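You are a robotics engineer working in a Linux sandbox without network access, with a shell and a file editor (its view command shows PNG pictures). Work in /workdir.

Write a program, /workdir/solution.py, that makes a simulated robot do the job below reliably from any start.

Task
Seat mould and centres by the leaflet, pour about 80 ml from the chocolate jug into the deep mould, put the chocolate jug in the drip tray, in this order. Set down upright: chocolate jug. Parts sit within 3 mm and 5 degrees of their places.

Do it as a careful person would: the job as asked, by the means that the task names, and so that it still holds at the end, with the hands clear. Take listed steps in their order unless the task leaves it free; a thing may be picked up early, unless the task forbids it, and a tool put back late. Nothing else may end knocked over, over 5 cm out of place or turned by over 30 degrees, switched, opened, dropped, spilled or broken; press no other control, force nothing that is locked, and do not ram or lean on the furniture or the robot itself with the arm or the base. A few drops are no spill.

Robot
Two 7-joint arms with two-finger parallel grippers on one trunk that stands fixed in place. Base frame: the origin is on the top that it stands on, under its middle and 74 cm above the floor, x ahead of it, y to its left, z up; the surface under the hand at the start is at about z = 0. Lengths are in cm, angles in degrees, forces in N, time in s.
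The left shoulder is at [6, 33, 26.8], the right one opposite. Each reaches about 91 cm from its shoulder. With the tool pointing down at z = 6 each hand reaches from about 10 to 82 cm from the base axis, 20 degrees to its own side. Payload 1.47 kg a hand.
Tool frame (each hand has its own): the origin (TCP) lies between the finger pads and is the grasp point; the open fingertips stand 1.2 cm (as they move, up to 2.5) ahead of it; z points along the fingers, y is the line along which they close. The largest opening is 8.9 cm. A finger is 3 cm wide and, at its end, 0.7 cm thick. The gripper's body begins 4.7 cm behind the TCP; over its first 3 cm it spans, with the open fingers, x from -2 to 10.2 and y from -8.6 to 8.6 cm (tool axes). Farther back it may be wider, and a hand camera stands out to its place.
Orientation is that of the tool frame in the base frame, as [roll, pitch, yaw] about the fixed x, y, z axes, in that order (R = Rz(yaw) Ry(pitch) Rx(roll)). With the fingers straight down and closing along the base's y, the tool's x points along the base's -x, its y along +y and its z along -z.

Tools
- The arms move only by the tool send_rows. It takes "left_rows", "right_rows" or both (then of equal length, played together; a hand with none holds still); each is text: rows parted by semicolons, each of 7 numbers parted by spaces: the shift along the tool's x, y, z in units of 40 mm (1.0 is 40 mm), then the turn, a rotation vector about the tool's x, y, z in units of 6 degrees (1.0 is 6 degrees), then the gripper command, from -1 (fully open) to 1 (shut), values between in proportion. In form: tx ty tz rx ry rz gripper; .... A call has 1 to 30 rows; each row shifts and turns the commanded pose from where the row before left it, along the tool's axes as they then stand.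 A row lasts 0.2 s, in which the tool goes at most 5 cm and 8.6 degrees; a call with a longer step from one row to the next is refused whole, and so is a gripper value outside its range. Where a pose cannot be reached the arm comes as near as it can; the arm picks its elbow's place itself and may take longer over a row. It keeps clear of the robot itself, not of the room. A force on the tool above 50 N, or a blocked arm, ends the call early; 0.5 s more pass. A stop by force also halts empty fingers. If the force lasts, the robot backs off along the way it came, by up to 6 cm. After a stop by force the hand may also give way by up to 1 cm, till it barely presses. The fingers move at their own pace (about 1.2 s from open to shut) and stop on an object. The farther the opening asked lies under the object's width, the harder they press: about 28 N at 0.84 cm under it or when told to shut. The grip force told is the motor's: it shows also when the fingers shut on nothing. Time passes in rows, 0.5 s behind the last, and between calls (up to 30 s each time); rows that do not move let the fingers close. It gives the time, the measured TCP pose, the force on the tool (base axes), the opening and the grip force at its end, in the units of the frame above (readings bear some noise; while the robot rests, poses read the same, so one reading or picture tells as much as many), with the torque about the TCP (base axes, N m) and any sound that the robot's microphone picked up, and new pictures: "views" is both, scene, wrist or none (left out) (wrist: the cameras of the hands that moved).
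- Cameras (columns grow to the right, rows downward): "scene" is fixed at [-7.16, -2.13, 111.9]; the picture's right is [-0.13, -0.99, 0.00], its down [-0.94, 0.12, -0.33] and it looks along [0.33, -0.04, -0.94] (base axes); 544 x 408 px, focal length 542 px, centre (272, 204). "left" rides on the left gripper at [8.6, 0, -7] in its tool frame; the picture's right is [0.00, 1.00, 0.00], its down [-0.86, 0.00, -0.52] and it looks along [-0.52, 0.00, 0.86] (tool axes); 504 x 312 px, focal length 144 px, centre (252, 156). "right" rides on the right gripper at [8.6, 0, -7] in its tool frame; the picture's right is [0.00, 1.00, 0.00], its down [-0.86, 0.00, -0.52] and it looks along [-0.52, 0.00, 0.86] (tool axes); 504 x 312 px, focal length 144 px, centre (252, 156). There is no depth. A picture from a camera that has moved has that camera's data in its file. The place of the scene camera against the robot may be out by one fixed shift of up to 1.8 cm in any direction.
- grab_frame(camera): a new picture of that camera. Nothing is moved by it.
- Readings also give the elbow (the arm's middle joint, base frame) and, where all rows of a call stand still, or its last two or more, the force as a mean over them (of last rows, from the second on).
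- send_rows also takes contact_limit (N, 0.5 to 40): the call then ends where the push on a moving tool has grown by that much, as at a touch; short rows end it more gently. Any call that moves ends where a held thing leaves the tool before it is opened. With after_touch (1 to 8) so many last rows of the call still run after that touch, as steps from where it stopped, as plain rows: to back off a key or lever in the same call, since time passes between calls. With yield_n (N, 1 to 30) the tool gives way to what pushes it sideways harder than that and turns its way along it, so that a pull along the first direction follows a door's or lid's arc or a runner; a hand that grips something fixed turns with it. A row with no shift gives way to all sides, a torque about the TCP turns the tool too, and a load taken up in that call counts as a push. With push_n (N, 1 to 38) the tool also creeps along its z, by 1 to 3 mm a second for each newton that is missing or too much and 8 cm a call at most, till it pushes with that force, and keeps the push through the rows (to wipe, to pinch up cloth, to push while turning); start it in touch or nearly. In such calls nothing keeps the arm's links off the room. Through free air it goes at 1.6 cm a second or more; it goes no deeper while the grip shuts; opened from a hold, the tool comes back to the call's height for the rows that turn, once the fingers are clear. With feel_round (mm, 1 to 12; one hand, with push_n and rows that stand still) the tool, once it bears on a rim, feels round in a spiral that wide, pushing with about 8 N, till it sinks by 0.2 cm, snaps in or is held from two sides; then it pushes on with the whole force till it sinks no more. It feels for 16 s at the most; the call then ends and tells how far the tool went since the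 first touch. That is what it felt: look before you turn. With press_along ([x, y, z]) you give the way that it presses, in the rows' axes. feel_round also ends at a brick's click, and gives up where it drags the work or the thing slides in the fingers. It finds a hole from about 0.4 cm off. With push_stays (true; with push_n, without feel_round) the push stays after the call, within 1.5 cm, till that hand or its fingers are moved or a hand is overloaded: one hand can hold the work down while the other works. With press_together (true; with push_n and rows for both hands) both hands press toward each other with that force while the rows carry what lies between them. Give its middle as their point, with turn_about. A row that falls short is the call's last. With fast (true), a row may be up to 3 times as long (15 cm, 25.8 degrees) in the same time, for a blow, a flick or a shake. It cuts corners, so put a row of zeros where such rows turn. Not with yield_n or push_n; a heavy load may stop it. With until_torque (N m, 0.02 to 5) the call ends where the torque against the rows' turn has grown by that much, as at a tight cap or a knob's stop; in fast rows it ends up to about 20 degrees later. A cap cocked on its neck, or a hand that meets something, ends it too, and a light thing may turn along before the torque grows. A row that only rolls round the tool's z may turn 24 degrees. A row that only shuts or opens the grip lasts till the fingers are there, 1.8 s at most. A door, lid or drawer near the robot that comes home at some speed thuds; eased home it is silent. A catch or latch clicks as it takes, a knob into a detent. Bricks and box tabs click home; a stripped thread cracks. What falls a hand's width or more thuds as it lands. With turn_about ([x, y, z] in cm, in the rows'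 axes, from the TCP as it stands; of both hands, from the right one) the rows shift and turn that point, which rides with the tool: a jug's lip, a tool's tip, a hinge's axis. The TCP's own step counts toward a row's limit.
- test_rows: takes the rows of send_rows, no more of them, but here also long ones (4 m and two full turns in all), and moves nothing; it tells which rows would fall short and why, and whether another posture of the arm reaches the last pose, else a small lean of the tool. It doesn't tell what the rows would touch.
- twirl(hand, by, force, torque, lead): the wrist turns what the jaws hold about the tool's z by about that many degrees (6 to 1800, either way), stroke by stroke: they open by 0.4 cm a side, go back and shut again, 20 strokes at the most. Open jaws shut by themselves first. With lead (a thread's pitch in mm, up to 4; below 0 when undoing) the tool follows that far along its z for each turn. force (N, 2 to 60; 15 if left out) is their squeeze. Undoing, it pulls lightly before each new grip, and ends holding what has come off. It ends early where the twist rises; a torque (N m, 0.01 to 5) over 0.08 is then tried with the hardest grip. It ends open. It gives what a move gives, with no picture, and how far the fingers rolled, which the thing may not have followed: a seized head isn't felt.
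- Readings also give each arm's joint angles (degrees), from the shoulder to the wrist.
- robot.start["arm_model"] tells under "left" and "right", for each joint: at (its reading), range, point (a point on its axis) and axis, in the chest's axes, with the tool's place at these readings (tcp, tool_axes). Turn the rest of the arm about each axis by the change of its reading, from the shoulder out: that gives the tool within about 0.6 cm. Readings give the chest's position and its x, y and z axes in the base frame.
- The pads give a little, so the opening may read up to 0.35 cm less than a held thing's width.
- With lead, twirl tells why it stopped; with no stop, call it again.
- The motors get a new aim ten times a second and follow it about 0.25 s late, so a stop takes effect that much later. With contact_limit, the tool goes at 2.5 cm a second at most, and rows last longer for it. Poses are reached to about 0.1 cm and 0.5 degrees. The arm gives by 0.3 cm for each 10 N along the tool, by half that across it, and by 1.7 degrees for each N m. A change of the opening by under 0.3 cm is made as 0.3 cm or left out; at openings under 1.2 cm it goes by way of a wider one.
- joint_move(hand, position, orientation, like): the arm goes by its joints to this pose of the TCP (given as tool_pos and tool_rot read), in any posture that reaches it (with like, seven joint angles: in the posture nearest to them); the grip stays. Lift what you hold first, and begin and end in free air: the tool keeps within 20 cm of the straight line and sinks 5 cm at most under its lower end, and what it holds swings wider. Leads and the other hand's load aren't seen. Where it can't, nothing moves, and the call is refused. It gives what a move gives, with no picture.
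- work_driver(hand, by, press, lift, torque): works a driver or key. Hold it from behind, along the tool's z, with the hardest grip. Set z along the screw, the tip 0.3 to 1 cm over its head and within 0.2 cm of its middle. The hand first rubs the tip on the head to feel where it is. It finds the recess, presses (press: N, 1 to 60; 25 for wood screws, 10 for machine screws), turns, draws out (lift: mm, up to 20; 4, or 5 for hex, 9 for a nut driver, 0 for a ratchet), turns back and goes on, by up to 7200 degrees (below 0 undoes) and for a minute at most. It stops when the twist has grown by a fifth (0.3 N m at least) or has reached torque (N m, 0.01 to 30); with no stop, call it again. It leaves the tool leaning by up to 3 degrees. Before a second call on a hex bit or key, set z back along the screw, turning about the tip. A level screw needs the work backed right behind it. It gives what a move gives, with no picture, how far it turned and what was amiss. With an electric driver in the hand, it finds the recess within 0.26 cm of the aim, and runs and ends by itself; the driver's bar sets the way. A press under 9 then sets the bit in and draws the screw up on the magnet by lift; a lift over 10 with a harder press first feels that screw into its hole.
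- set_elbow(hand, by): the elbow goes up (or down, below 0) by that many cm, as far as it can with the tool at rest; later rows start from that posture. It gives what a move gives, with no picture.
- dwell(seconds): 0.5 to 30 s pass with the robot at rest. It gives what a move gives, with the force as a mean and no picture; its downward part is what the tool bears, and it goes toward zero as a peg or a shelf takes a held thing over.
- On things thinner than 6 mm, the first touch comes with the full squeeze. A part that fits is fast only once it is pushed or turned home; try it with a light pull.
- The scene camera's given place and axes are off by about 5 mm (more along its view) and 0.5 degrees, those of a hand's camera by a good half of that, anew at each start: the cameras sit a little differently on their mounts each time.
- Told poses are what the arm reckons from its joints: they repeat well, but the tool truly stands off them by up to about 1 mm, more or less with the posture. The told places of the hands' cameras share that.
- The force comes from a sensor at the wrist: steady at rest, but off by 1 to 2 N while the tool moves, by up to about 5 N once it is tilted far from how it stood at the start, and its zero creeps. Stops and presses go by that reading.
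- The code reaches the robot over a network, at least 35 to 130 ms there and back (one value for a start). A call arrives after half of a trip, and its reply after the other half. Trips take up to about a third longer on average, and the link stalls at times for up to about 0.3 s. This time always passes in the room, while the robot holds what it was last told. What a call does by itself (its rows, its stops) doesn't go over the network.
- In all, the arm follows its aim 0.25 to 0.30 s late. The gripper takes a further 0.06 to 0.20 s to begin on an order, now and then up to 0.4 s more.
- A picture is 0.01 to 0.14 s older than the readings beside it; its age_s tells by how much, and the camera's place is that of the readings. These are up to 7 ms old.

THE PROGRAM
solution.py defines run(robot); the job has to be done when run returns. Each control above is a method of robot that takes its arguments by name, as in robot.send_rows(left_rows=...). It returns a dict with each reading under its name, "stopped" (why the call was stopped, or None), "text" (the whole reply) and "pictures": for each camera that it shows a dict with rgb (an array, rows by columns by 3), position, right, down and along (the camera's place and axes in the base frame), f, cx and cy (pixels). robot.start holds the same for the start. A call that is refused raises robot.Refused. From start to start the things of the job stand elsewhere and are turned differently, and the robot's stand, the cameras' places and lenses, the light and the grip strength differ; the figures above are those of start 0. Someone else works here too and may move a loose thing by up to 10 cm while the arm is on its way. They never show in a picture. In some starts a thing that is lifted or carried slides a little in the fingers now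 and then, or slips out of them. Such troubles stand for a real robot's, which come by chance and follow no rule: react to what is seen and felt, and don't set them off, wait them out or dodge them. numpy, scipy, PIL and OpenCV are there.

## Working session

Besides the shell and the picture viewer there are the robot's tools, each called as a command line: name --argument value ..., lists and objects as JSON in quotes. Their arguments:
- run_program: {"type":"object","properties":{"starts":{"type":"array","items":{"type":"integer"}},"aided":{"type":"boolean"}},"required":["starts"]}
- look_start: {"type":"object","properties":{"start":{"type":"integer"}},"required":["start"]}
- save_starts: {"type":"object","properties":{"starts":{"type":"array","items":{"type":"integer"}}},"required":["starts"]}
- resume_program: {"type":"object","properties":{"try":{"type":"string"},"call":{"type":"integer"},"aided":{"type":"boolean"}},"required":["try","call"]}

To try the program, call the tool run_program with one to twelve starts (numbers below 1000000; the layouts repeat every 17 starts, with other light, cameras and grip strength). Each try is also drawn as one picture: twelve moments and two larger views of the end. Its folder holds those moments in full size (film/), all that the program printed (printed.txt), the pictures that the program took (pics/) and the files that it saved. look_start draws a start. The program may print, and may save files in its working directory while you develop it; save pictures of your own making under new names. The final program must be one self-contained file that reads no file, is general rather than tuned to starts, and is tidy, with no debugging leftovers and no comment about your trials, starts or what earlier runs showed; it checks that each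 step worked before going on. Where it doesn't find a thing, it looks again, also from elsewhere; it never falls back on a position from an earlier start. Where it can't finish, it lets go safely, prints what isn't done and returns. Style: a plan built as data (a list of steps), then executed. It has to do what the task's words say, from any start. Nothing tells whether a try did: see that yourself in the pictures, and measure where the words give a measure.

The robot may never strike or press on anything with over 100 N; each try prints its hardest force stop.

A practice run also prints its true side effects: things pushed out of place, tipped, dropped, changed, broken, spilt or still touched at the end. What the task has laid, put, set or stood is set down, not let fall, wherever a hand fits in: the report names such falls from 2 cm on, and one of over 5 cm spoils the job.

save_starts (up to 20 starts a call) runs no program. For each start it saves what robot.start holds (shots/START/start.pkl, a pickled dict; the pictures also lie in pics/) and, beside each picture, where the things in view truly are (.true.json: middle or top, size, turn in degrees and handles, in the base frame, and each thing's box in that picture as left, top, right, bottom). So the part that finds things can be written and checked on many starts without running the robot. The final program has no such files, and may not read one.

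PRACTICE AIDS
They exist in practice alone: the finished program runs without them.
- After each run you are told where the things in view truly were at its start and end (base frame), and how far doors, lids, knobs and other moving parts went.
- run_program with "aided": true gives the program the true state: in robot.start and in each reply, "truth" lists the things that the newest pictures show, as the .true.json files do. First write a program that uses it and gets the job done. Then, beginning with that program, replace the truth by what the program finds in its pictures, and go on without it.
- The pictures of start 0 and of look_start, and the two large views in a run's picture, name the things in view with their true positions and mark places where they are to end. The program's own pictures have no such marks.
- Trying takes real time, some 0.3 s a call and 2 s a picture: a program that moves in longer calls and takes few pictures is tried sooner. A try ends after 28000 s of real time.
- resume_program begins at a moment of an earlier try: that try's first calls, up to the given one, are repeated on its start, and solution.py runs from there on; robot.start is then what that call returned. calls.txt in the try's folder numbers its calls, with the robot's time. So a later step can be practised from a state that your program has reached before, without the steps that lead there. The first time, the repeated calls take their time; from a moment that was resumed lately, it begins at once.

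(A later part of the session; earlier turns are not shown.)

```bash
cd /workdir && cat src/40_arms.py
```

```text
# ---------------------------------------------------------------- the arms

TRAVEL_ROOM, WIDE_BERTH = 1.0, 3.5  # the least gap round a moving hand, and the gap that an empty one tries to keep
LINK_ROOM = 0.8
SHOULDER_BULGE, PARKED_RADIUS = 8.7, 6.4
HOVER = 4.0
SHOULDER_UP = -np.eye(7)[1]
MOST_EFFORT, MOST_USES = 3.0, 4
STEADY, GENTLE, SLOW, CREEP = (2.0, 6.0), (1.0, 4.0), (0.45, 1.2), (0.18, 1.0)  # cm and degrees a row


def as_path(poses):
    """Poses as the lines (x, y, z, heading, pitch) of an array."""
    path = np.array([[*pose.pos, pose.heading, pose.pitch] for pose in poses])
    path[:, 3] = np.unwrap(path[:, 3], period=360)
    return path


def paced(path, pace):
    """The poses along a path in equal steps of at most pace = (cm, degrees), without its start."""
    steps = np.diff(path, axis=0)
    marks = np.cumsum([0, *np.maximum(length(steps[:, :3]) / pace[0], length(steps[:, 3:]) / pace[1]) + 1e-6])
    stops = np.linspace(0, marks[-1], int(marks[-1]) + 2)[1:]
    lines = np.stack([np.interp(stops, marks, column) for column in path.T], 1)
    return [Pose(line[:3], *line[3:]) for line in lines]


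def frames_of(poses):
    return [pose.frame for pose in poses]


def detours(start, goal):
    """Lists of poses by which to go from one pose to another: directly, then up, across and down."""
    yield [start, goal]
    top = max(start.pos[2], goal.pos[2])
    for height in [top] + [height for height in (11, 15, 23, 37) if height > top + 1]:
        raised = [pose.raised(height - pose.pos[2]) for pose in (start, goal) if height > pose.pos[2] + 0.5]
        if raised:
            yield [start, *raised, goal]


class Arm:
    """One arm with its hand and camera."""

    def __init__(self, rig, hand):
        self.rig, self.hand = rig, hand
        self.model = Kinematics(rig.robot.start, hand)
        self.camera = Camera()
        self.asked = FULL_OPENING
        self.held, self.hold, self.origin, self.width = None, None, None, 0.0
        self.home = Pose(self.model.shoulder * Y + (48, 0, 37), 0.0, 10.0)
        postures = self.model.postures(self.home.frame)
        self.home_posture = postures[self.model.strain(postures).argmin()]
        links = self.model.links(self.home_posture[None])[0]
        housing = self.model.shoulder - SHOULDER_BULGE * self.model.side * Y
        column = self.model.shoulder * (1, 1, 0) + grid([0.0, 1.2], [-1.2, 1.2], range(4, 27, 4))
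        self.parked = np.vstack([links, np.linspace(housing, links[0], 7)[:-1], column,
                                 (housing + self.model.shoulder) / 2,
                                 self.home.frame.out(grid([0], [-5, 5], [-3, -10]))])

    # What the arm knows

    def reading(self, name):
        return self.rig.readings[f"{self.hand}_{name}"]

    @property
    def frame(self):
        rot = Rotation.from_euler("xyz", self.reading("tool_rot"), degrees=True).as_matrix()
        return Frame(np.array(self.reading("tool_pos")), rot)

    @property
    def pose(self):
        return Pose.of(self.frame)

    @property
    def posture(self):
        return np.array(self.reading("joint angles"))

    @property
    def has_jug(self):
        return self.held is not None and self.held.name == "jug"

    def azimuth(self, point):
        return bearing(point - self.model.shoulder)

    def twist(self, pose):
        return wrap(pose.heading - self.azimuth(pose.pos))

    def unhandiness(self, point):
        return abs(apart(point, self.model.shoulder) - 45) / 25 + 0.4 * (self is not self.rig.active)

    # What it could do

    def gaps(self, points, touching=()):
        """How far points are from everything but the load and what may be touched, with the other arm at its home."""
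        between = length(points[..., None, :] - self.rig.other(self).parked).min(-1) - PARKED_RADIUS
        return np.minimum(self.rig.gaps(points, (self.held, *touching)), between)

    def rooms(self, frames, opening=None, touching=()):
        """The gap round the hand at each frame: as it is, with what it holds, or else empty at that opening."""
        spheres, inland = hand_spheres(self.asked if opening is None else opening), np.inf
        if self.held and opening is None:
            load = self.hold.out(np.concatenate([part.skin(0.8) for part in self.held.parts]))
            spheres = np.concatenate([spheres, np.pad(load, ((0, 0), (0, 1)))])
            inland = self.rig.inland(np.array([frame.out(self.hold.pos) for frame in frames])) - 2
        points = np.array([frame.out(spheres[:, :3]) for frame in frames])
        return np.minimum((self.gaps(points, touching) - spheres[:, 3]).min(1), inland)

    def room(self, frames, opening=None, touching=()):
        return self.rooms(frames, opening, touching).min()

    @property
    def berth(self):
        return TRAVEL_ROOM if self.held else WIDE_BERTH

    def clears(self, frames, berth):
        """Whether a way keeps a gap round the hand, as far as its ends allow."""
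        rooms, places = self.rooms(frames), np.array([frame.pos for frame in frames])
        allowed = [rooms[end] - 0.1 + 0.2 * length(places - places[end]) for end in (0, -1)]
        return all(rooms >= np.min(allowed, 0).clip(max=berth))

    def link_room(self, postures):
        """The least gap round the arm in each of some postures."""
        return self.gaps(self.model.links(postures)).min(-1) - LINK_RADIUS

    def links_clear(self, postures):
        """Whether the arm keeps its distance through some postures, as far as the first allows."""
        rooms = self.link_room(postures)
        return rooms.min() > min(LINK_ROOM, rooms[0] - 0.1)

    def easiest(self, pose, near=None):
        """The easiest posture for a pose that keeps the arm clear, and its effort: infinite if there is none."""
        postures = self.model.postures(pose.frame)
        efforts = self.model.strain(postures)
        postures, efforts = postures[efforts < MOST_EFFORT], efforts[efforts < MOST_EFFORT]
        if not len(postures):
            return None, np.inf
        room = self.link_room(postures)
        efforts = np.where(room > LINK_ROOM + 0.3, efforts + ramp(room, 4.0, LINK_ROOM), np.inf)
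        best = (efforts + (0 if near is None else (abs(postures - near).max(1) / 200) ** 2)).argmin()
        return postures[best], efforts[best]

    def effort(self, *poses):
        """How awkward the worst of some poses is for this arm."""
        worst = 0.0
        for pose in poses:
            worst = max(worst, self.easiest(pose)[1]) if worst < np.inf else worst
        return worst

    def toil(self, pose, opening, touching=(), least=0.03):
        """How awkward and how tight it is to come down on a pose with the empty hand; infinite if it cannot be done."""
        room = self.room(frames_of([pose.raised(by) for by in (0, 1.5, HOVER)]), opening, touching)
        return self.effort(pose, pose.raised(HOVER)) + 1.5 * ramp(room, 0.9, 0) if room > least else np.inf

    def can_follow(self, poses, posture):
        """Whether rows from a posture through some poses keep the joints off their ends and the arm off everything."""
        postures = np.vstack([posture, self.model.track(posture, frames_of(poses))])
        return (self.model.slack(postures[1:]).min() > 4 and abs(np.diff(postures, axis=0)).max() < 17
                and self.model.strain(postures[1:]).max() < MOST_EFFORT + 2 and self.links_clear(postures))

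    def posture_for(self, pose, then=(), near=None):
        """An easy posture for a pose from which rows can go on through some more; None if there is none."""
        poses = [pose, *paced(as_path([pose, *then]), STEADY)]
        for hint, back in itertools.product([None] if near is None else [near, None], (poses[:1], poses[::-1])):
            posture, effort = self.easiest(back[0], hint)
            if effort < np.inf:
                posture = self.model.track(posture, frames_of(back))[-1]
                if self.can_follow(poses, posture):
                    return posture
        return None

    def can_swing(self, a, b, widest, berth):
        """Whether, between two postures, the arm and the hand keep clear and a jug stays level."""
        postures = np.linspace(a, b, int(abs(a - b).max() / 2) + 3)
        frames = self.model.tools(postures)
        if self.has_jug and max((frame @ self.hold).tilt for frame in frames) > 20:
            return False
        return (self.stray(a, b) < widest and self.model.slack(b).min() > 4 and self.links_clear(postures)
                and self.clears(frames, berth))

    def stray(self, a, b):
        """How far the tool leaves its straight way between two postures; sinking under it counts fourfold."""
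        places = self.model.chain(np.linspace(a, b, 21))[0][:, 7]
        return max(length(places - np.linspace(places[0], places[-1], 21)).max(),
                   4 * (places[[0, -1], 2].min() - places[:, 2].min()))

    # Moving in rows

    def rows(self, poses):
        frames = [self.frame] + frames_of(poses)
        steps = [a.inverse() @ b for a, b in zip(frames, frames[1:])]
        return [[*step.pos / 4, *Rotation.from_matrix(step.rot).as_rotvec(degrees=True) / 6] for step in steps]

    def send(self, rows, **options):
        grip = 1 - 2 * self.asked / FULL_OPENING
        text = "; ".join(" ".join(f"{value:.5f}" for value in (*row, grip)) for row in rows)
        return self.rig.call("send_rows", **{f"{self.hand}_rows": text}, **options)["stopped"]

    def play(self, poses, **options):
        """Goes through poses, one a row, and returns why it stopped early, if it did."""
        levelling = np.array(self.rows([self.pose])[0])
        if length(levelling) > 0.5:
            count = int(length(levelling)) + 1
            self.send([levelling / count] * count)
        for first in range(0, len(poses), 29):
            stopped = self.send(self.rows(poses[first:first + 29]) + [[0] * 6], **options)
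            if stopped:
                return stopped
        return None

    def confirm(self, goal, stopped=None):
        if stopped:
            raise Setback(f"the {self.hand} arm was stopped: {stopped}")
        if length(self.frame.pos - goal.pos) > 1.0:
            raise Blocked(f"the {self.hand} arm fell short of {np.round(goal.pos)}")

    def follow(self, path, pace):
        poses = paced(path, pace)
        self.confirm(poses[-1], self.play(poses))

    def escort(self, path):
        """Follows a path with the jug in short, guarded stretches and looks after each whether it has slid."""
        poses = paced(path, GENTLE)
        for first in range(0, len(poses), 4):
            stretch = poses[first:first + 4]
            self.confirm(stretch[-1], self.play(stretch, contact_limit=5.0))
            self.check_jug()

    def line(self, goal, pace=STEADY):
        self.follow(as_path([self.pose, goal]), pace)

    def rise(self, by, pace=STEADY):
        self.line(self.pose.raised(by), pace)

    def feel(self, goal, limit, creep=1.8):
        """Goes down to a pose, the last stretch very slowly, until it meets that force; returns whether it did."""
        start = self.pose
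        brink = goal.raised(np.clip(start.pos[2] - goal.pos[2], 0, creep))
        poses = paced(as_path([start, brink]), SLOW) + paced(as_path([brink, goal]), CREEP)
        if self.play(poses, contact_limit=limit):
            return True
        self.confirm(goal)
        return False

    def settle(self, goal):
        """Makes up for what the arm has missed a pose by."""
        for _ in range(3):
            if apart(self.frame.pos, goal.pos) > 0.04:
                self.line(goal, CREEP)

    def sweep(self, start, goal, bulge=0.0):
        """A path between two poses that bulges to its left by so much, with the hand turning evenly on the arm."""
        shares = np.linspace(0, 1, 25)[:, None]
        left = unit(np.cross(Z, goal.pos - start.pos))
        points = start.pos + shares * (goal.pos - start.pos) + bulge * np.sin(np.pi * shares) * left
        heading = np.unwrap([self.azimuth(point) for point in points], period=360)
        heading += np.linspace(self.twist(start), self.twist(goal), 25)
        return np.column_stack([points, heading, np.linspace(start.pitch, goal.pitch, 25)])

    def row_way(self, goal, then=(), ceiling=np.inf):
        """The legs of the lowest clear way in rows to a pose, from which they can go on; None if there is none."""
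        start = self.pose
        bulges = [bulge for bulge in (0, 5, -5, 10, -10, 16, -16, 24, -24) if abs(bulge) <= apart(start.pos, goal.pos)]
        ways = [stops for stops in detours(start, goal) if max(stop.pos[2] for stop in stops) < ceiling]
        onward = paced(as_path([goal, *then]), STEADY)
        for stops, bulge, late in itertools.product(ways, bulges, range(1 + (abs(goal.pitch - start.pitch) > 30))):
            if late:
                arrival = next(i for i, stop in enumerate(stops) if i and apart(stop.pos, goal.pos) < 0.01)
                stops = [*stops[:arrival], replace(stops[arrival], pitch=start.pitch), *stops[arrival:]]
            legs = [self.sweep(a, b, bulge) for a, b in zip(stops, stops[1:])]
            poses = paced(np.concatenate(legs), (1.2, 5.0))
            if self.clears(frames_of([start, *poses]), self.berth) and self.can_follow(poses + onward, self.posture):
                return legs
        return None

    # Moving by the joints

    def swing(self, posture):
        """Goes into a posture; a wide swing is made in halves."""
        if self.stray(self.posture, posture) > 16:
            self.swing((self.posture + posture) / 2)
            return self.swing(posture)
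        goal = self.model.tools(posture[None])[0]
        orientation = Rotation.from_matrix(goal.rot).as_euler("xyz", degrees=True)
        reply = self.rig.call("joint_move", hand=self.hand, position=goal.pos.tolist(),
                              orientation=orientation.tolist(), like=posture.tolist())
        self.confirm(goal, reply["stopped"])
        if self.has_jug:
            self.check_jug()

    def routes(self, goal, then):
        """Lists of postures by which the arm might swing to a pose, the lowest and shortest first."""
        start = self.pose
        *halfway, heading, pitch = self.sweep(start, goal)[12]
        ways = list(detours(start, goal))
        ways += [[start, Pose(at_height(halfway, z), heading, pitch), goal] for z in (15, 25, 37)]
        ways += [[*out, *back[1:]] for out in detours(start, self.home) for back in detours(self.home, goal)]
        for stops in ways:
            postures = [self.posture]
            for stop in stops[1:]:
                postures.append(self.posture_for(stop, then if stop is goal else (), postures[-1]))
                if postures[-1] is None:
                    break
            else:
                yield postures
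                if len(postures) == 2:
                    a, b = postures
                    yield from ([a, a + lift, b + lift, b] for lift in np.outer((15, 30), SHOULDER_UP))

    def joint_way(self, goal, then=()):
        """The postures of a clear way by the joints to a pose, for choice without wide swings; or None."""
        limits = (16, self.berth), (40, self.berth), (40, TRAVEL_ROOM)
        for (widest, berth), routes in zip(limits, itertools.tee(self.routes(goal, then), len(limits))):
            for postures in routes:
                rooms = self.rooms(self.model.tools(np.array(postures)))
                if (rooms.min() > min(TRAVEL_ROOM, rooms[0], rooms[-1]) - 0.1
                        and all(self.can_swing(a, b, widest, berth) for a, b in zip(postures, postures[1:]))):
                    return postures[1:]
        return None

    def grow(self, tree, aim, steps):
        """Adds to a tree of ways some short swings toward a posture; returns the way that gets nearest."""
        way = min(tree, key=lambda way: length(way[-1] - aim))
        for _ in range(steps):
            posture = way[-1] + (aim - way[-1]) * 15 / max(abs(aim - way[-1]).max(), 15)
            if not (length(aim - way[-1]) > 0.1 and self.room(self.model.tools(posture[None])) > TRAVEL_ROOM
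                    and self.can_swing(way[-1], posture, 16, TRAVEL_ROOM)):
                break
            way = [*way, posture]
            tree.append(way)
        return way

    def winding_way(self, goal, then=()):
        """The postures of a way out of or into a tight place, searched for at random from both ends; or None."""
        end, random = self.posture_for(goal, then), np.random.default_rng(0)
        if end is None:
            return None
        trees = [[self.posture]], [[end]]
        for first in [0, 1] * 200:
            aim = random.dirichlet([0.5] * 3) @ [self.posture, end, self.home_posture] + random.normal(0, 20, 7)
            one = self.grow(trees[first], aim, 2)
            other = self.grow(trees[1 - first], one[-1], 20)
            if length(one[-1] - other[-1]) <= 0.1:
                return self.shortened((one + other[-2::-1])[::-1 if first else 1])
        return None

    def shortened(self, postures):
        """The postures after the first that a way cannot do without."""
        skip = next(i for i in range(len(postures) - 1, 0, -1)
                    if i == 1 or self.can_swing(postures[0], postures[i], 16, self.berth))
        return [postures[skip], *(self.shortened(postures[skip:]) if skip < len(postures) - 1 else ())]

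    # Getting somewhere

    def travel(self, goal, then=(), pace=STEADY):
        """Goes to a pose in free air: with a load for choice in rows, which keep it level, else by the joints."""
        follow = self.escort if self.has_jug else lambda leg: self.follow(leg, pace)
        means = [(self.joint_way, self.swing), (self.row_way, follow)]
        for plan, move in [*means[::-1 if self.held else 1], (self.winding_way, self.swing)]:
            way = plan(goal, then)
            if way:
                with suppress(Blocked):
                    for part in way:
                        move(part)
                    return
        raise Blocked(f"the {self.hand} arm finds no clear way to {np.round(goal.pos)}")

    def go(self, goal, then=(), pace=STEADY):
        self.rig.give_way_to(self)
        self.travel(goal, then, pace)

    def withdraw(self):
        """Rises until the hand and its load are in free air."""
        rooms = self.rooms([self.pose.raised(by).frame for by in range(14)])
        height = np.argmax(rooms > min(self.berth + 0.2, rooms.max() - 0.05))
        if height:
            self.rise(height, GENTLE)

    def go_home(self):
        if length(self.frame.pos - self.home.pos) > 1:
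            self.travel(self.home)

    # The hand and its camera

    def grip(self, opening):
        if opening != self.asked:
            self.asked = opening
            self.send([[0] * 6])

    def squeeze(self):
        """The grip force; a small one is read several times."""
        forces = [self.reading("grasp_force")]
        while np.mean(forces) < 1.0 - 0.2 * len(forces) and len(forces) < 4:
            self.rig.dwell(0.5)
            forces.append(self.reading("grasp_force"))
        return np.mean(forces)

    def is_gripping(self):
        return self.reading("opening") > max(self.width - 0.6, 1.2) and self.squeeze() > 0.18

    def take(self, thing):
        """Notes that a thing rides with the hand, as it now stands to it."""
        if thing is not self.held:
            self.origin, self.width = thing.frame, self.reading("opening")
        self.held, self.hold = thing, self.frame.inverse() @ thing.frame

    def sight_jug(self):
        """Measures where the jug in the hand is."""
        found = slid_jug(self.look().past_fingers(), self.held.frame)
        if found.support < LEAST_SUPPORT["jug"]:
            raise Setback("the jug does not sit in the hand as it should")
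        return found.frame

    def measure_jug(self):
        self.held.frame = self.sight_jug()
        self.take(self.held)

    def check_jug(self):
        """Looks whether the jug has slid; if it seems so, once more with the arm at rest."""
        for _ in range(2):
            if length(self.sight_jug().pos - self.held.frame.pos) < 0.22:
                return
            self.rig.dwell(1.0)
        self.measure_jug()
        raise Setback("the jug has slid in the hand")

    def let_go(self, opening):
        self.held = None
        self.grip(opening)

    def look(self):
        picture = self.rig.call("grab_frame", camera=self.hand)["pictures"][self.hand]
        return View(picture, self.camera, self.frame, self.reading("opening"))


def choice(arm, pose):
    """What tells one choice of an arm and a pose from another."""
    return arm.hand, *np.round([*pose.pos / 2, pose.heading % 360 / 30, pose.pitch / 10])


class Rig:
    """The robot, its latest readings and the things round it."""

    def __init__(self, robot):
        self.robot, self.readings = robot, dict(robot.start)
        self.arms = [Arm(self, "left"), Arm(self, "right")]
        self.active, self.chosen, self.last_choice = None, Counter(), None
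        self.table, self.things = None, []
        self.fixtures = [Thing("trunk", ORIGIN, TRUNK)]
        self.fixtures += [Thing("arm base", Frame.level(at_height(arm.model.shoulder, 0), 0), ARM_BASE)
                          for arm in self.arms]

    def call(self, control, **arguments):
        try:
            reply = getattr(self.robot, control)(**arguments)
        except self.robot.Refused as refusal:
            raise Blocked(f"{control} was refused: {refusal}") from None
        self.readings.update(reply)
        for arm in self.arms:
            if arm.held:
                arm.held.frame = arm.frame @ arm.hold
        return reply

    def dwell(self, seconds):
        self.call("dwell", seconds=seconds)

    def gaps(self, points, touching=()):
        """How far points are from the table, the fixtures and all things but those that may be touched."""
        gaps = np.full(points.shape[:-1], np.inf) if TABLE in touching else points[..., 2]
        low, high = points.reshape(-1, 3).min(0), points.reshape(-1, 3).max(0)
        for thing in self.things + self.fixtures:
            near = length(thing.frame.pos - np.clip(thing.frame.pos, low, high)) < thing.radius + 10
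            if near and thing not in touching:
                gaps = np.minimum(gaps, thing.distance(points))
        return gaps

    def inland(self, points):
        """How far points are inside the table's edge."""
        return -flat_distance(self.table.parts, self.table.frame.into(points))

    def other(self, arm):
        return self.arms[arm is self.arms[0]]

    def give_way_to(self, arm):
        """Sends the other arm home before this one works."""
        self.other(arm).go_home()
        self.active = arm

    def observe(self, point, distance, heading=None, pitch=10.0, arms=None):
        """Looks at a point from about that distance, heading and pitch; at pitch 10 straight from above."""
        options = []
        for arm, farther, turned, tipped in itertools.product(arms or self.arms, (0, 6, 14), range(-180, 180, 20),
                                                              (0, -15, 15, 30)):
            facing = turned + (arm.azimuth(point) if heading is None else heading)
            pose = pose_with(CAMERA_PLACE + (distance + farther) * SIGHT_LINE, point, facing, pitch + tipped)
            cost = farther / 3 + abs(tipped) / 10 + abs(turned) / (150 if heading is None else 40)
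            options.append((cost + arm.unhandiness(point), arm, pose))
        feasible = ((arm, pose) for _, arm, pose in sorted(options, key=lambda option: option[0])
                    if arm.room([pose.frame]) > TRAVEL_ROOM + 0.5 and arm.effort(pose) < 1.6)
        for arm, pose in itertools.islice(feasible, 6):
            with suppress(Blocked):
                arm.go(pose)
                return arm.look()
        raise Blocked(f"no hand can look at {np.round(point)}")

    def uses(self, arm, pose):
        return self.chosen[choice(arm, pose)]

    def note_choice(self, arm, pose):
        self.last_choice = choice(arm, pose)
        self.chosen[self.last_choice] += 1

    def choose(self, options):
        """The cheapest of some (cost, arm, pose, ...); one that was chosen before counts as dearer each time."""
        options = [option for option in options if option[0] < np.inf and self.uses(*option[1:3]) < MOST_USES]
        if not options:
            return None
        best = min(options, key=lambda option: option[0] + 0.6 * self.uses(*option[1:3]))
        self.note_choice(*best[1:3])
        return best[1:]

    def rule_out_last_choice(self):
        self.chosen[self.last_choice] = MOST_USES
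```

```bash
cd /workdir && cat src/50_bench.py && cat src/90_plan.py
```

```text
# ---------------------------------------------------------------- what is on the table

OVERLOOKS = ((48, 33, 0, 10), (46, 12, -15, -12), (62, 14, -10, 30))  # x, y, heading and pitch of the left hand
PLATES = {"carrier", "board", "tray"}
SEATED = Frame.level(CARRIER.high * Z, 0)  # the mould, in the carrier's axes


def seat(cavity):
    """Where the middle of a centre belongs, in the mould's axes."""
    pocket = CAVITIES[cavity]
    return np.array([pocket.x, pocket.y, pocket.low - CENTRE.low])


class Bench(Rig):
    """The robot with all that it has found and done."""

    def __init__(self, robot):
        super().__init__(robot)
        self.recipe, self.views = [], []
        self.seated, self.doubts, self.mould_in_doubt = {}, Counter(), False
        self.first_fill = None

    def __getitem__(self, name):
        return next(thing for thing in self.things if thing.name == name)

    @property
    def centres(self):
        return [thing for thing in self.things if thing.name in LOOKS]

    def screens(self, thing):
        """The things that may hide part of a thing."""
        return [other for other in self.things if other is not thing and other.name in ("mould", "jug", *LOOKS)
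                and other.distance(thing.frame.pos) < thing.radius + 5]

    def floor(self, points):
        """The height of what a centre would stand on."""
        heights = np.zeros(points.shape[:-1])
        for name, part in (("board", BOARD), ("carrier", CARRIER), ("mould", replace(MOULD, high=CAVITY.high))):
            frame = self[name].frame
            heights = np.where(flat_distance([part], frame.into(points)) < 0, frame.pos[2] + part.high, heights)
        in_cavity = flat_distance(CAVITIES.values(), self["mould"].frame.into(points)) < 0
        return heights - in_cavity * (CAVITY.high - CAVITY.low)

    def free_places(self, near, clearance, but=None):
        """Places on the bare table with so much room round them, the nearest first."""
        points = grid(range(18, 80, 3), range(-60, 61, 3), [0.0])
        points = points[np.minimum(self.inland(points) - 2, self.gaps(points + 0.5 * Z, (TABLE, but))) > clearance]
        return points[length(points - at_height(near, 0)).argsort()]

    # Looking for things

    def overview(self):
        views = []
        for arm in self.arms:
            for x, y, heading, pitch in OVERLOOKS:
                side = arm.model.side
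                with suppress(Blocked):
                    arm.go(Pose(np.array([x, side * y, arm.home.pos[2]]), side * heading, pitch))
                    views.append(arm.look())
        return views

    def lookouts(self, distance, near):
        """Views of one part of the table after another."""
        points = grid(range(14, 100, 22), range(-55, 56, 22), [0.0])
        points = points[self.table.distance(points) < 1]
        for point in points[length(points - near).argsort()]:
            with suppress(Blocked):
                yield self.observe(point, distance)

    def spot(self, name, chart):
        """The level frame at which a chart shows a thing on the table, or None; a plate is not where another is."""
        sign, allowed = SIGNS[name], self.table.distance(chart.points) < 0.01
        for thing in self.things:
            if name in PLATES and thing.name in PLATES - {name}:
                allowed &= thing.distance(chart.points) > 0.01
        frame, score = chart.match(chart.layer(sign.looks, sign.height), sign.stencil, sign.reach, sign.yaws, allowed)
        return frame if score > sign.least else None

    def find(self, name, views):
        """Where on the table a thing is; while some views do not show it, more are taken from elsewhere."""
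        views, lookouts = list(views), self.lookouts(42, self.table.frame.pos)
        while True:
            frame = self.spot(name, Chart(views[-8:]))
            if frame:
                return frame
            views.append(next(lookouts, None))
            if views[-1] is None:
                raise Setback(f"the {name} is nowhere to be seen")

    def measure(self, thing, views, ways=LEVEL, reaches=(6, 3, 2)):
        """Corrects a thing's frame from some views and returns whether they bear it out."""
        squashed = thing.name == "mould" and any(arm.held is thing for arm in self.arms)
        shape = SHAPES["held mould" if squashed else thing.name]
        found = best_of(fit(shape, thing.frame, views, ways, some, self.screens(thing)) for some in (reaches, (3, 2)))
        if found.support < LEAST_SUPPORT[thing.name] or found.count < 30:
            return False
        thing.frame = found.frame
        return True

    def check_place(self, name, view, ways=LEVEL, leeway=0.6, reaches=(6, 3, 2)):
        """Measures a thing again, which has to be about where it was."""
        thing = self[name]
        before = thing.frame
        if not self.measure(thing, [view], ways, reaches) or apart(thing.frame.pos, before.pos) > leeway:
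            thing.frame = before
            raise Setback(f"the {name} is not where it was")

    def locate(self, name, distance=22.0):
        """Looks at a thing from above, wherever it has got to, measures it and returns the view."""
        thing = self[name]
        for farther in (0, 0, 12, None, 0):
            if farther is None:
                self.move(thing, self.find(name, self.overview()))
                continue
            aim = at_height(thing.frame.pos, SIGNS[name].height)
            view = self.observe(aim, distance + farther)
            frame = self.spot(name, Chart.around([view], aim, 28, 0.4))
            if frame:
                self.move(thing, frame)
                ways = FREE if name == "mould" else LEVEL
                if apart(frame.pos, aim) < 4 and self.measure(thing, [view], ways, (8, 5, 3, 2)):
                    if name == "jug":
                        self.orient_jug(view)
                    return view
        raise Setback(f"the {name} cannot be made out")

    def orient_jug(self, view):
        """Measures the jug anew, on the table or in the tray, with its spout wherever that fits best."""
        jug = self["jug"]
        place = at_height(jug.frame.pos, TRAY_FLOOR * (self["tray"].distance(jug.frame.pos) < 0.5))
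        place = fit(SHAPES["jug"], Frame.level(place, jug.frame.yaw), [view], SHIFTS[:2], (4, 2)).frame.pos
        jug.frame = best_of(fit(SHAPES["jug"], Frame.level(place, yaw), [view], LEVEL, (3, 2))
                            for yaw in range(0, 360, 12)).frame

    @staticmethod
    def move(thing, frame):
        """Notes a rough new place; all but the jug look the same when turned half round."""
        yaw = thing.frame.yaw + wrap(frame.yaw - thing.frame.yaw, 360 if thing.name == "jug" else 180)
        thing.frame = Frame.level(at_height(frame.pos, thing.frame.pos[2]), yaw)

    # Keeping count of the centres

    def notice_centres(self, chart):
        """Adds the centres that a chart newly shows, forgets loose ones that it lacks, and returns its blobs."""
        chart.views = [view.without(self["leaflet"]) for view in chart.views]
        allowed = self.table.distance(chart.points) < 0.01
        for thing in self.things + self.fixtures:
            if thing.name not in (*LOOKS, *PLATES, "mould"):
                allowed &= thing.distance(chart.points + 2 * Z) > (3.0 if thing.name == "jug" else 0.6)
        blobs = list(chart.centres(allowed))
        unseen = chart.points[np.isnan(chart.layer(green, 2.0))]
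        for centre in self.centres:
            place = at_height(centre.frame.pos, 0)
            in_view = (length(place - chart.points.mean((0, 1))) < 0.3 * chart.step * len(chart.points)
                       and length(unseen - place).min(initial=9) > 1.5)
            there = any(kind == centre.name and apart(blob, place) < 2.0 for kind, blob in blobs)
            if in_view and not there and centre not in self.seated.values():
                self.things.remove(centre)
        for kind, blob in blobs:
            if all(apart(blob, centre.frame.pos) > 2.2 + 0.6 * (kind == centre.name) for centre in self.centres):
                self.things.append(Thing(kind, Frame.level(at_height(blob, self.floor(blob) + 1), 0), (CENTRE,)))
        return blobs

    def loose_centre(self, kind):
        """The unseated centre of a kind that is nearest to the mould; if none is known, the table is searched."""
        mould = self["mould"].frame.pos
        lookouts = self.lookouts(26, mould)
        while True:
            loose = [centre for centre in self.centres
                     if centre.name == kind and centre not in self.seated.values() and self.doubts[centre] < 2]
            if loose:
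                return min(loose, key=lambda centre: (self.doubts[centre], apart(centre.frame.pos, mould)))
            view = next(lookouts, None)
            if view is None:
                self.doubts.clear()
                raise Setback(f"no {kind} centre is left to be seen")
            self.notice_centres(Chart.around([view], view.frame.pos, 20, 0.3))

    def refit(self, centre, views):
        """Fits a centre again at the height and in the attitude that it is thought to have."""
        shape = SHAPES["standing centre" if centre.frame.tilt < 3 else "centre"]
        return fit(shape, centre.frame, views, sliding(centre.frame), (4, 2.5, 2), self.screens(centre))

    def study(self, centre):
        """Finds out exactly where and how a centre stands or lies, and returns the views that show it."""
        blobs = []
        with suppress(Blocked):
            view = self.observe(centre.frame.pos, 17)
            blobs = [blob for kind, blob in self.notice_centres(Chart.around([view], centre.frame.pos, 14, 0.25))
                     if kind == centre.name and apart(blob, centre.frame.pos) < 2.0]
        if not blobs:
            self.things = [thing for thing in self.things if thing is not centre]
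            raise Setback(f"the {centre.name} centre is not to be seen where it was")
        blob = min(blobs, key=lambda blob: apart(blob, centre.frame.pos))
        centre.frame = Frame.level(at_height(blob, self.floor(blob) + 1), 0)
        standing = self.refit(centre, [view])
        reach = 0.9 if self["mould"].distance(blob) < 2 else 2.0
        floors = self.floor(standing.frame.pos + reach * toward(np.arange(0, 360, 30)))
        lying = best_of(fit(SHAPES["centre"], frame, [view], ROLLING, (3, 2)) for frame in lying_at(centre.frame.pos))
        if standing.support > max(0.7, lying.support + 0.1) and np.ptp(floors) < 0.1:
            centre.frame = standing.frame
            return [view]

        views = [view]
        for turned in (0, 90):
            along = bearing(lying.frame.rot[:, 2]) + turned
            heading = self.active.azimuth(blob) + wrap(along - self.active.azimuth(blob), 180)
            with suppress(Blocked):
                views.append(self.observe(centre.frame.pos, 16, heading, 45))
        best = best_of(fit(SHAPES["centre"], frame, views, ROUND, (4, 3, 2, 2), self.screens(centre))
                       for frame in (standing.frame, *lying_at(lying.frame.pos)))
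        if best.support < 0.55:
            self.doubts[centre] += 1
            raise Setback(f"the {centre.name} centre cannot be made out")
        place, axis = best.frame.pos, best.frame.rot[:, 2] * np.sign(best.frame.rot[2, 2])
        lean, rest = np.degrees(np.arccos(axis[2])), self.floor(place) + 1
        if abs(place[2] - rest) < 0.4 and lean < 10:
            centre.frame = Frame.level(at_height(place, rest), 0)
            centre.frame = self.refit(centre, views).frame
        elif abs(place[2] - rest) < 0.4 and lean > 78:
            centre.frame = leaning(at_height(place, rest), bearing(axis), 90)
        else:
            centre.frame = leaning(place, bearing(axis), lean)
        return views


def leaning(place, heading, lean):
    return Frame(place, turn(Z, heading) @ turn(Y, lean))


def lying_at(place):
    return [leaning(place, heading, 90) for heading in range(0, 180, 30)]


def survey(bench):
    """Finds the table, a wall by it and everything on it."""
    views = [arm.look() for arm in bench.arms]
    for arm in bench.arms:
        arm.go_home()
    views += bench.overview()
    for camera in (arm.camera for arm in bench.arms):
        camera.table = max((view.table_colour() for view in views if view.camera is camera), key=strength)
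    chart = Chart(views)
    bench.table = chart.table()
    shoulders = np.array([arm.model.shoulder for arm in bench.arms])
    walls = [wall for wall in chart.walls(bench.table) if wall.distance(shoulders).min() > 11]
    bench.fixtures = [thing for thing in bench.fixtures if thing.name != "wall"] + walls
    bench.things = []
    for name in SIGNS:
        bench.things.append(Thing(name, bench.find(name, views), PARTS[name]))
    bench["leaflet"].frame @= SHEET_LEAN
    mould = bench["mould"]
    bench.things.append(Thing("rest", mould.frame, (MOULD_REST,)))
    mould.frame @= Frame.level(MOULD_REST.high * Z, 0)
    bench.notice_centres(Chart(views, step=0.4))
    bench.views = views


def calibrate_camera(bench, arm):
    """Learns how a camera sits on its hand by looking at the carrier from three sides."""
    carrier, board = bench["carrier"], bench["board"]
    views = [bench.observe(carrier.frame.pos, distance, arm.azimuth(carrier.frame.pos) + twist, pitch, [arm])
             for twist, distance, pitch in ((-90, 25, 10), (0, 21, 25), (90, 25, 10))]
    bench.move(carrier, bench.find("carrier", views))
    found = calibrate(SHAPES["carrier"], carrier.frame, views)
    if found.support < 0.85:
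        arm.camera.error = np.zeros(6)
        carrier.frame, board.frame = board.frame, carrier.frame
        raise Setback("the carrier's outline does not fit; it may have been mixed up with the board")
    carrier.frame = found.frame
    bench.views += views


def study_leaflet(bench):
    sheet, views = bench["leaflet"].frame, []
    bench.measure(bench["board"], bench.views)
    for aim, distance, turned in (((6, 17, 0), 30, 0), ((8, 21, 0), 24, 20), ((0, 10, 0), 26, -20)):
        views.append(bench.observe(sheet.out(aim), distance, sheet.yaw + 90 + turned, 55))
        for some in (views[-1:], views):
            with suppress(Setback):
                bench.recipe = read_leaflet(some, sheet)
                return
    bench["leaflet"].frame = bench.find("leaflet", bench.overview()) @ SHEET_LEAN
    raise Setback("the leaflet cannot be read")
# ---------------------------------------------------------------- the plan

AMOUNT = 80.0


@dataclass(frozen=True)
class Step:
    text: str
    action: object
    arguments: tuple = ()
    attempts: int = 4


def clear_hands(bench):
    for arm in bench.arms:
        arm.withdraw()
        arm.go_home()


def preparation(bench):
    return [Step("find the things on the table", survey),
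            *(Step(f"check the {arm.hand} camera", calibrate_camera, (arm,)) for arm in bench.arms),
            Step("read the leaflet", study_leaflet)]


def job(bench):
    return [Step("seat the mould on the carrier", seat_mould, attempts=6),
            *(Step(f"seat a {kind} centre in row {row + 1}, place {column + 1}", seat_centre, (kind, (row, column)), 20)
              for (row, column), kind in bench.recipe),
            Step("check that all centres are seated", check_centres),
            Step(f"pour {AMOUNT:.0f} ml into the mould", pour, (AMOUNT, 6.0), 10),
            Step("stand the jug in the drip tray", stand_jug_in_tray, attempts=10),
            Step("check the amount and top it up if need be", pour, (AMOUNT, 9.0), 6),
            Step("check that the jug is in the drip tray", stand_jug_in_tray, attempts=10)]


def carry_out(bench, step):
    """Tries a step, freeing the hands after each setback, and returns whether it worked."""
    for _ in range(step.attempts):
        try:
            step.action(bench, *step.arguments)
            return True
        except (Setback, ValueError, LookupError) as setback:  # the last two where a picture gives nothing to go by
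            print(f"{step.text}: {setback}")
            if isinstance(setback, Blocked):
                bench.rule_out_last_choice()
            recover(bench)
    return False


def execute(bench, plan):
    """Carries out steps in their order and returns those that are left undone."""
    return list(itertools.dropwhile(lambda step: carry_out(bench, step), plan))


def run(robot):
    bench = Bench(robot)
    undone = execute(bench, preparation(bench))
    undone = undone + job(bench) if undone else execute(bench, job(bench))
    undone += execute(bench, [Step("take the hands clear", clear_hands)])
    print("Not done: " + "; ".join(step.text for step in undone) if undone else "All done.")
```

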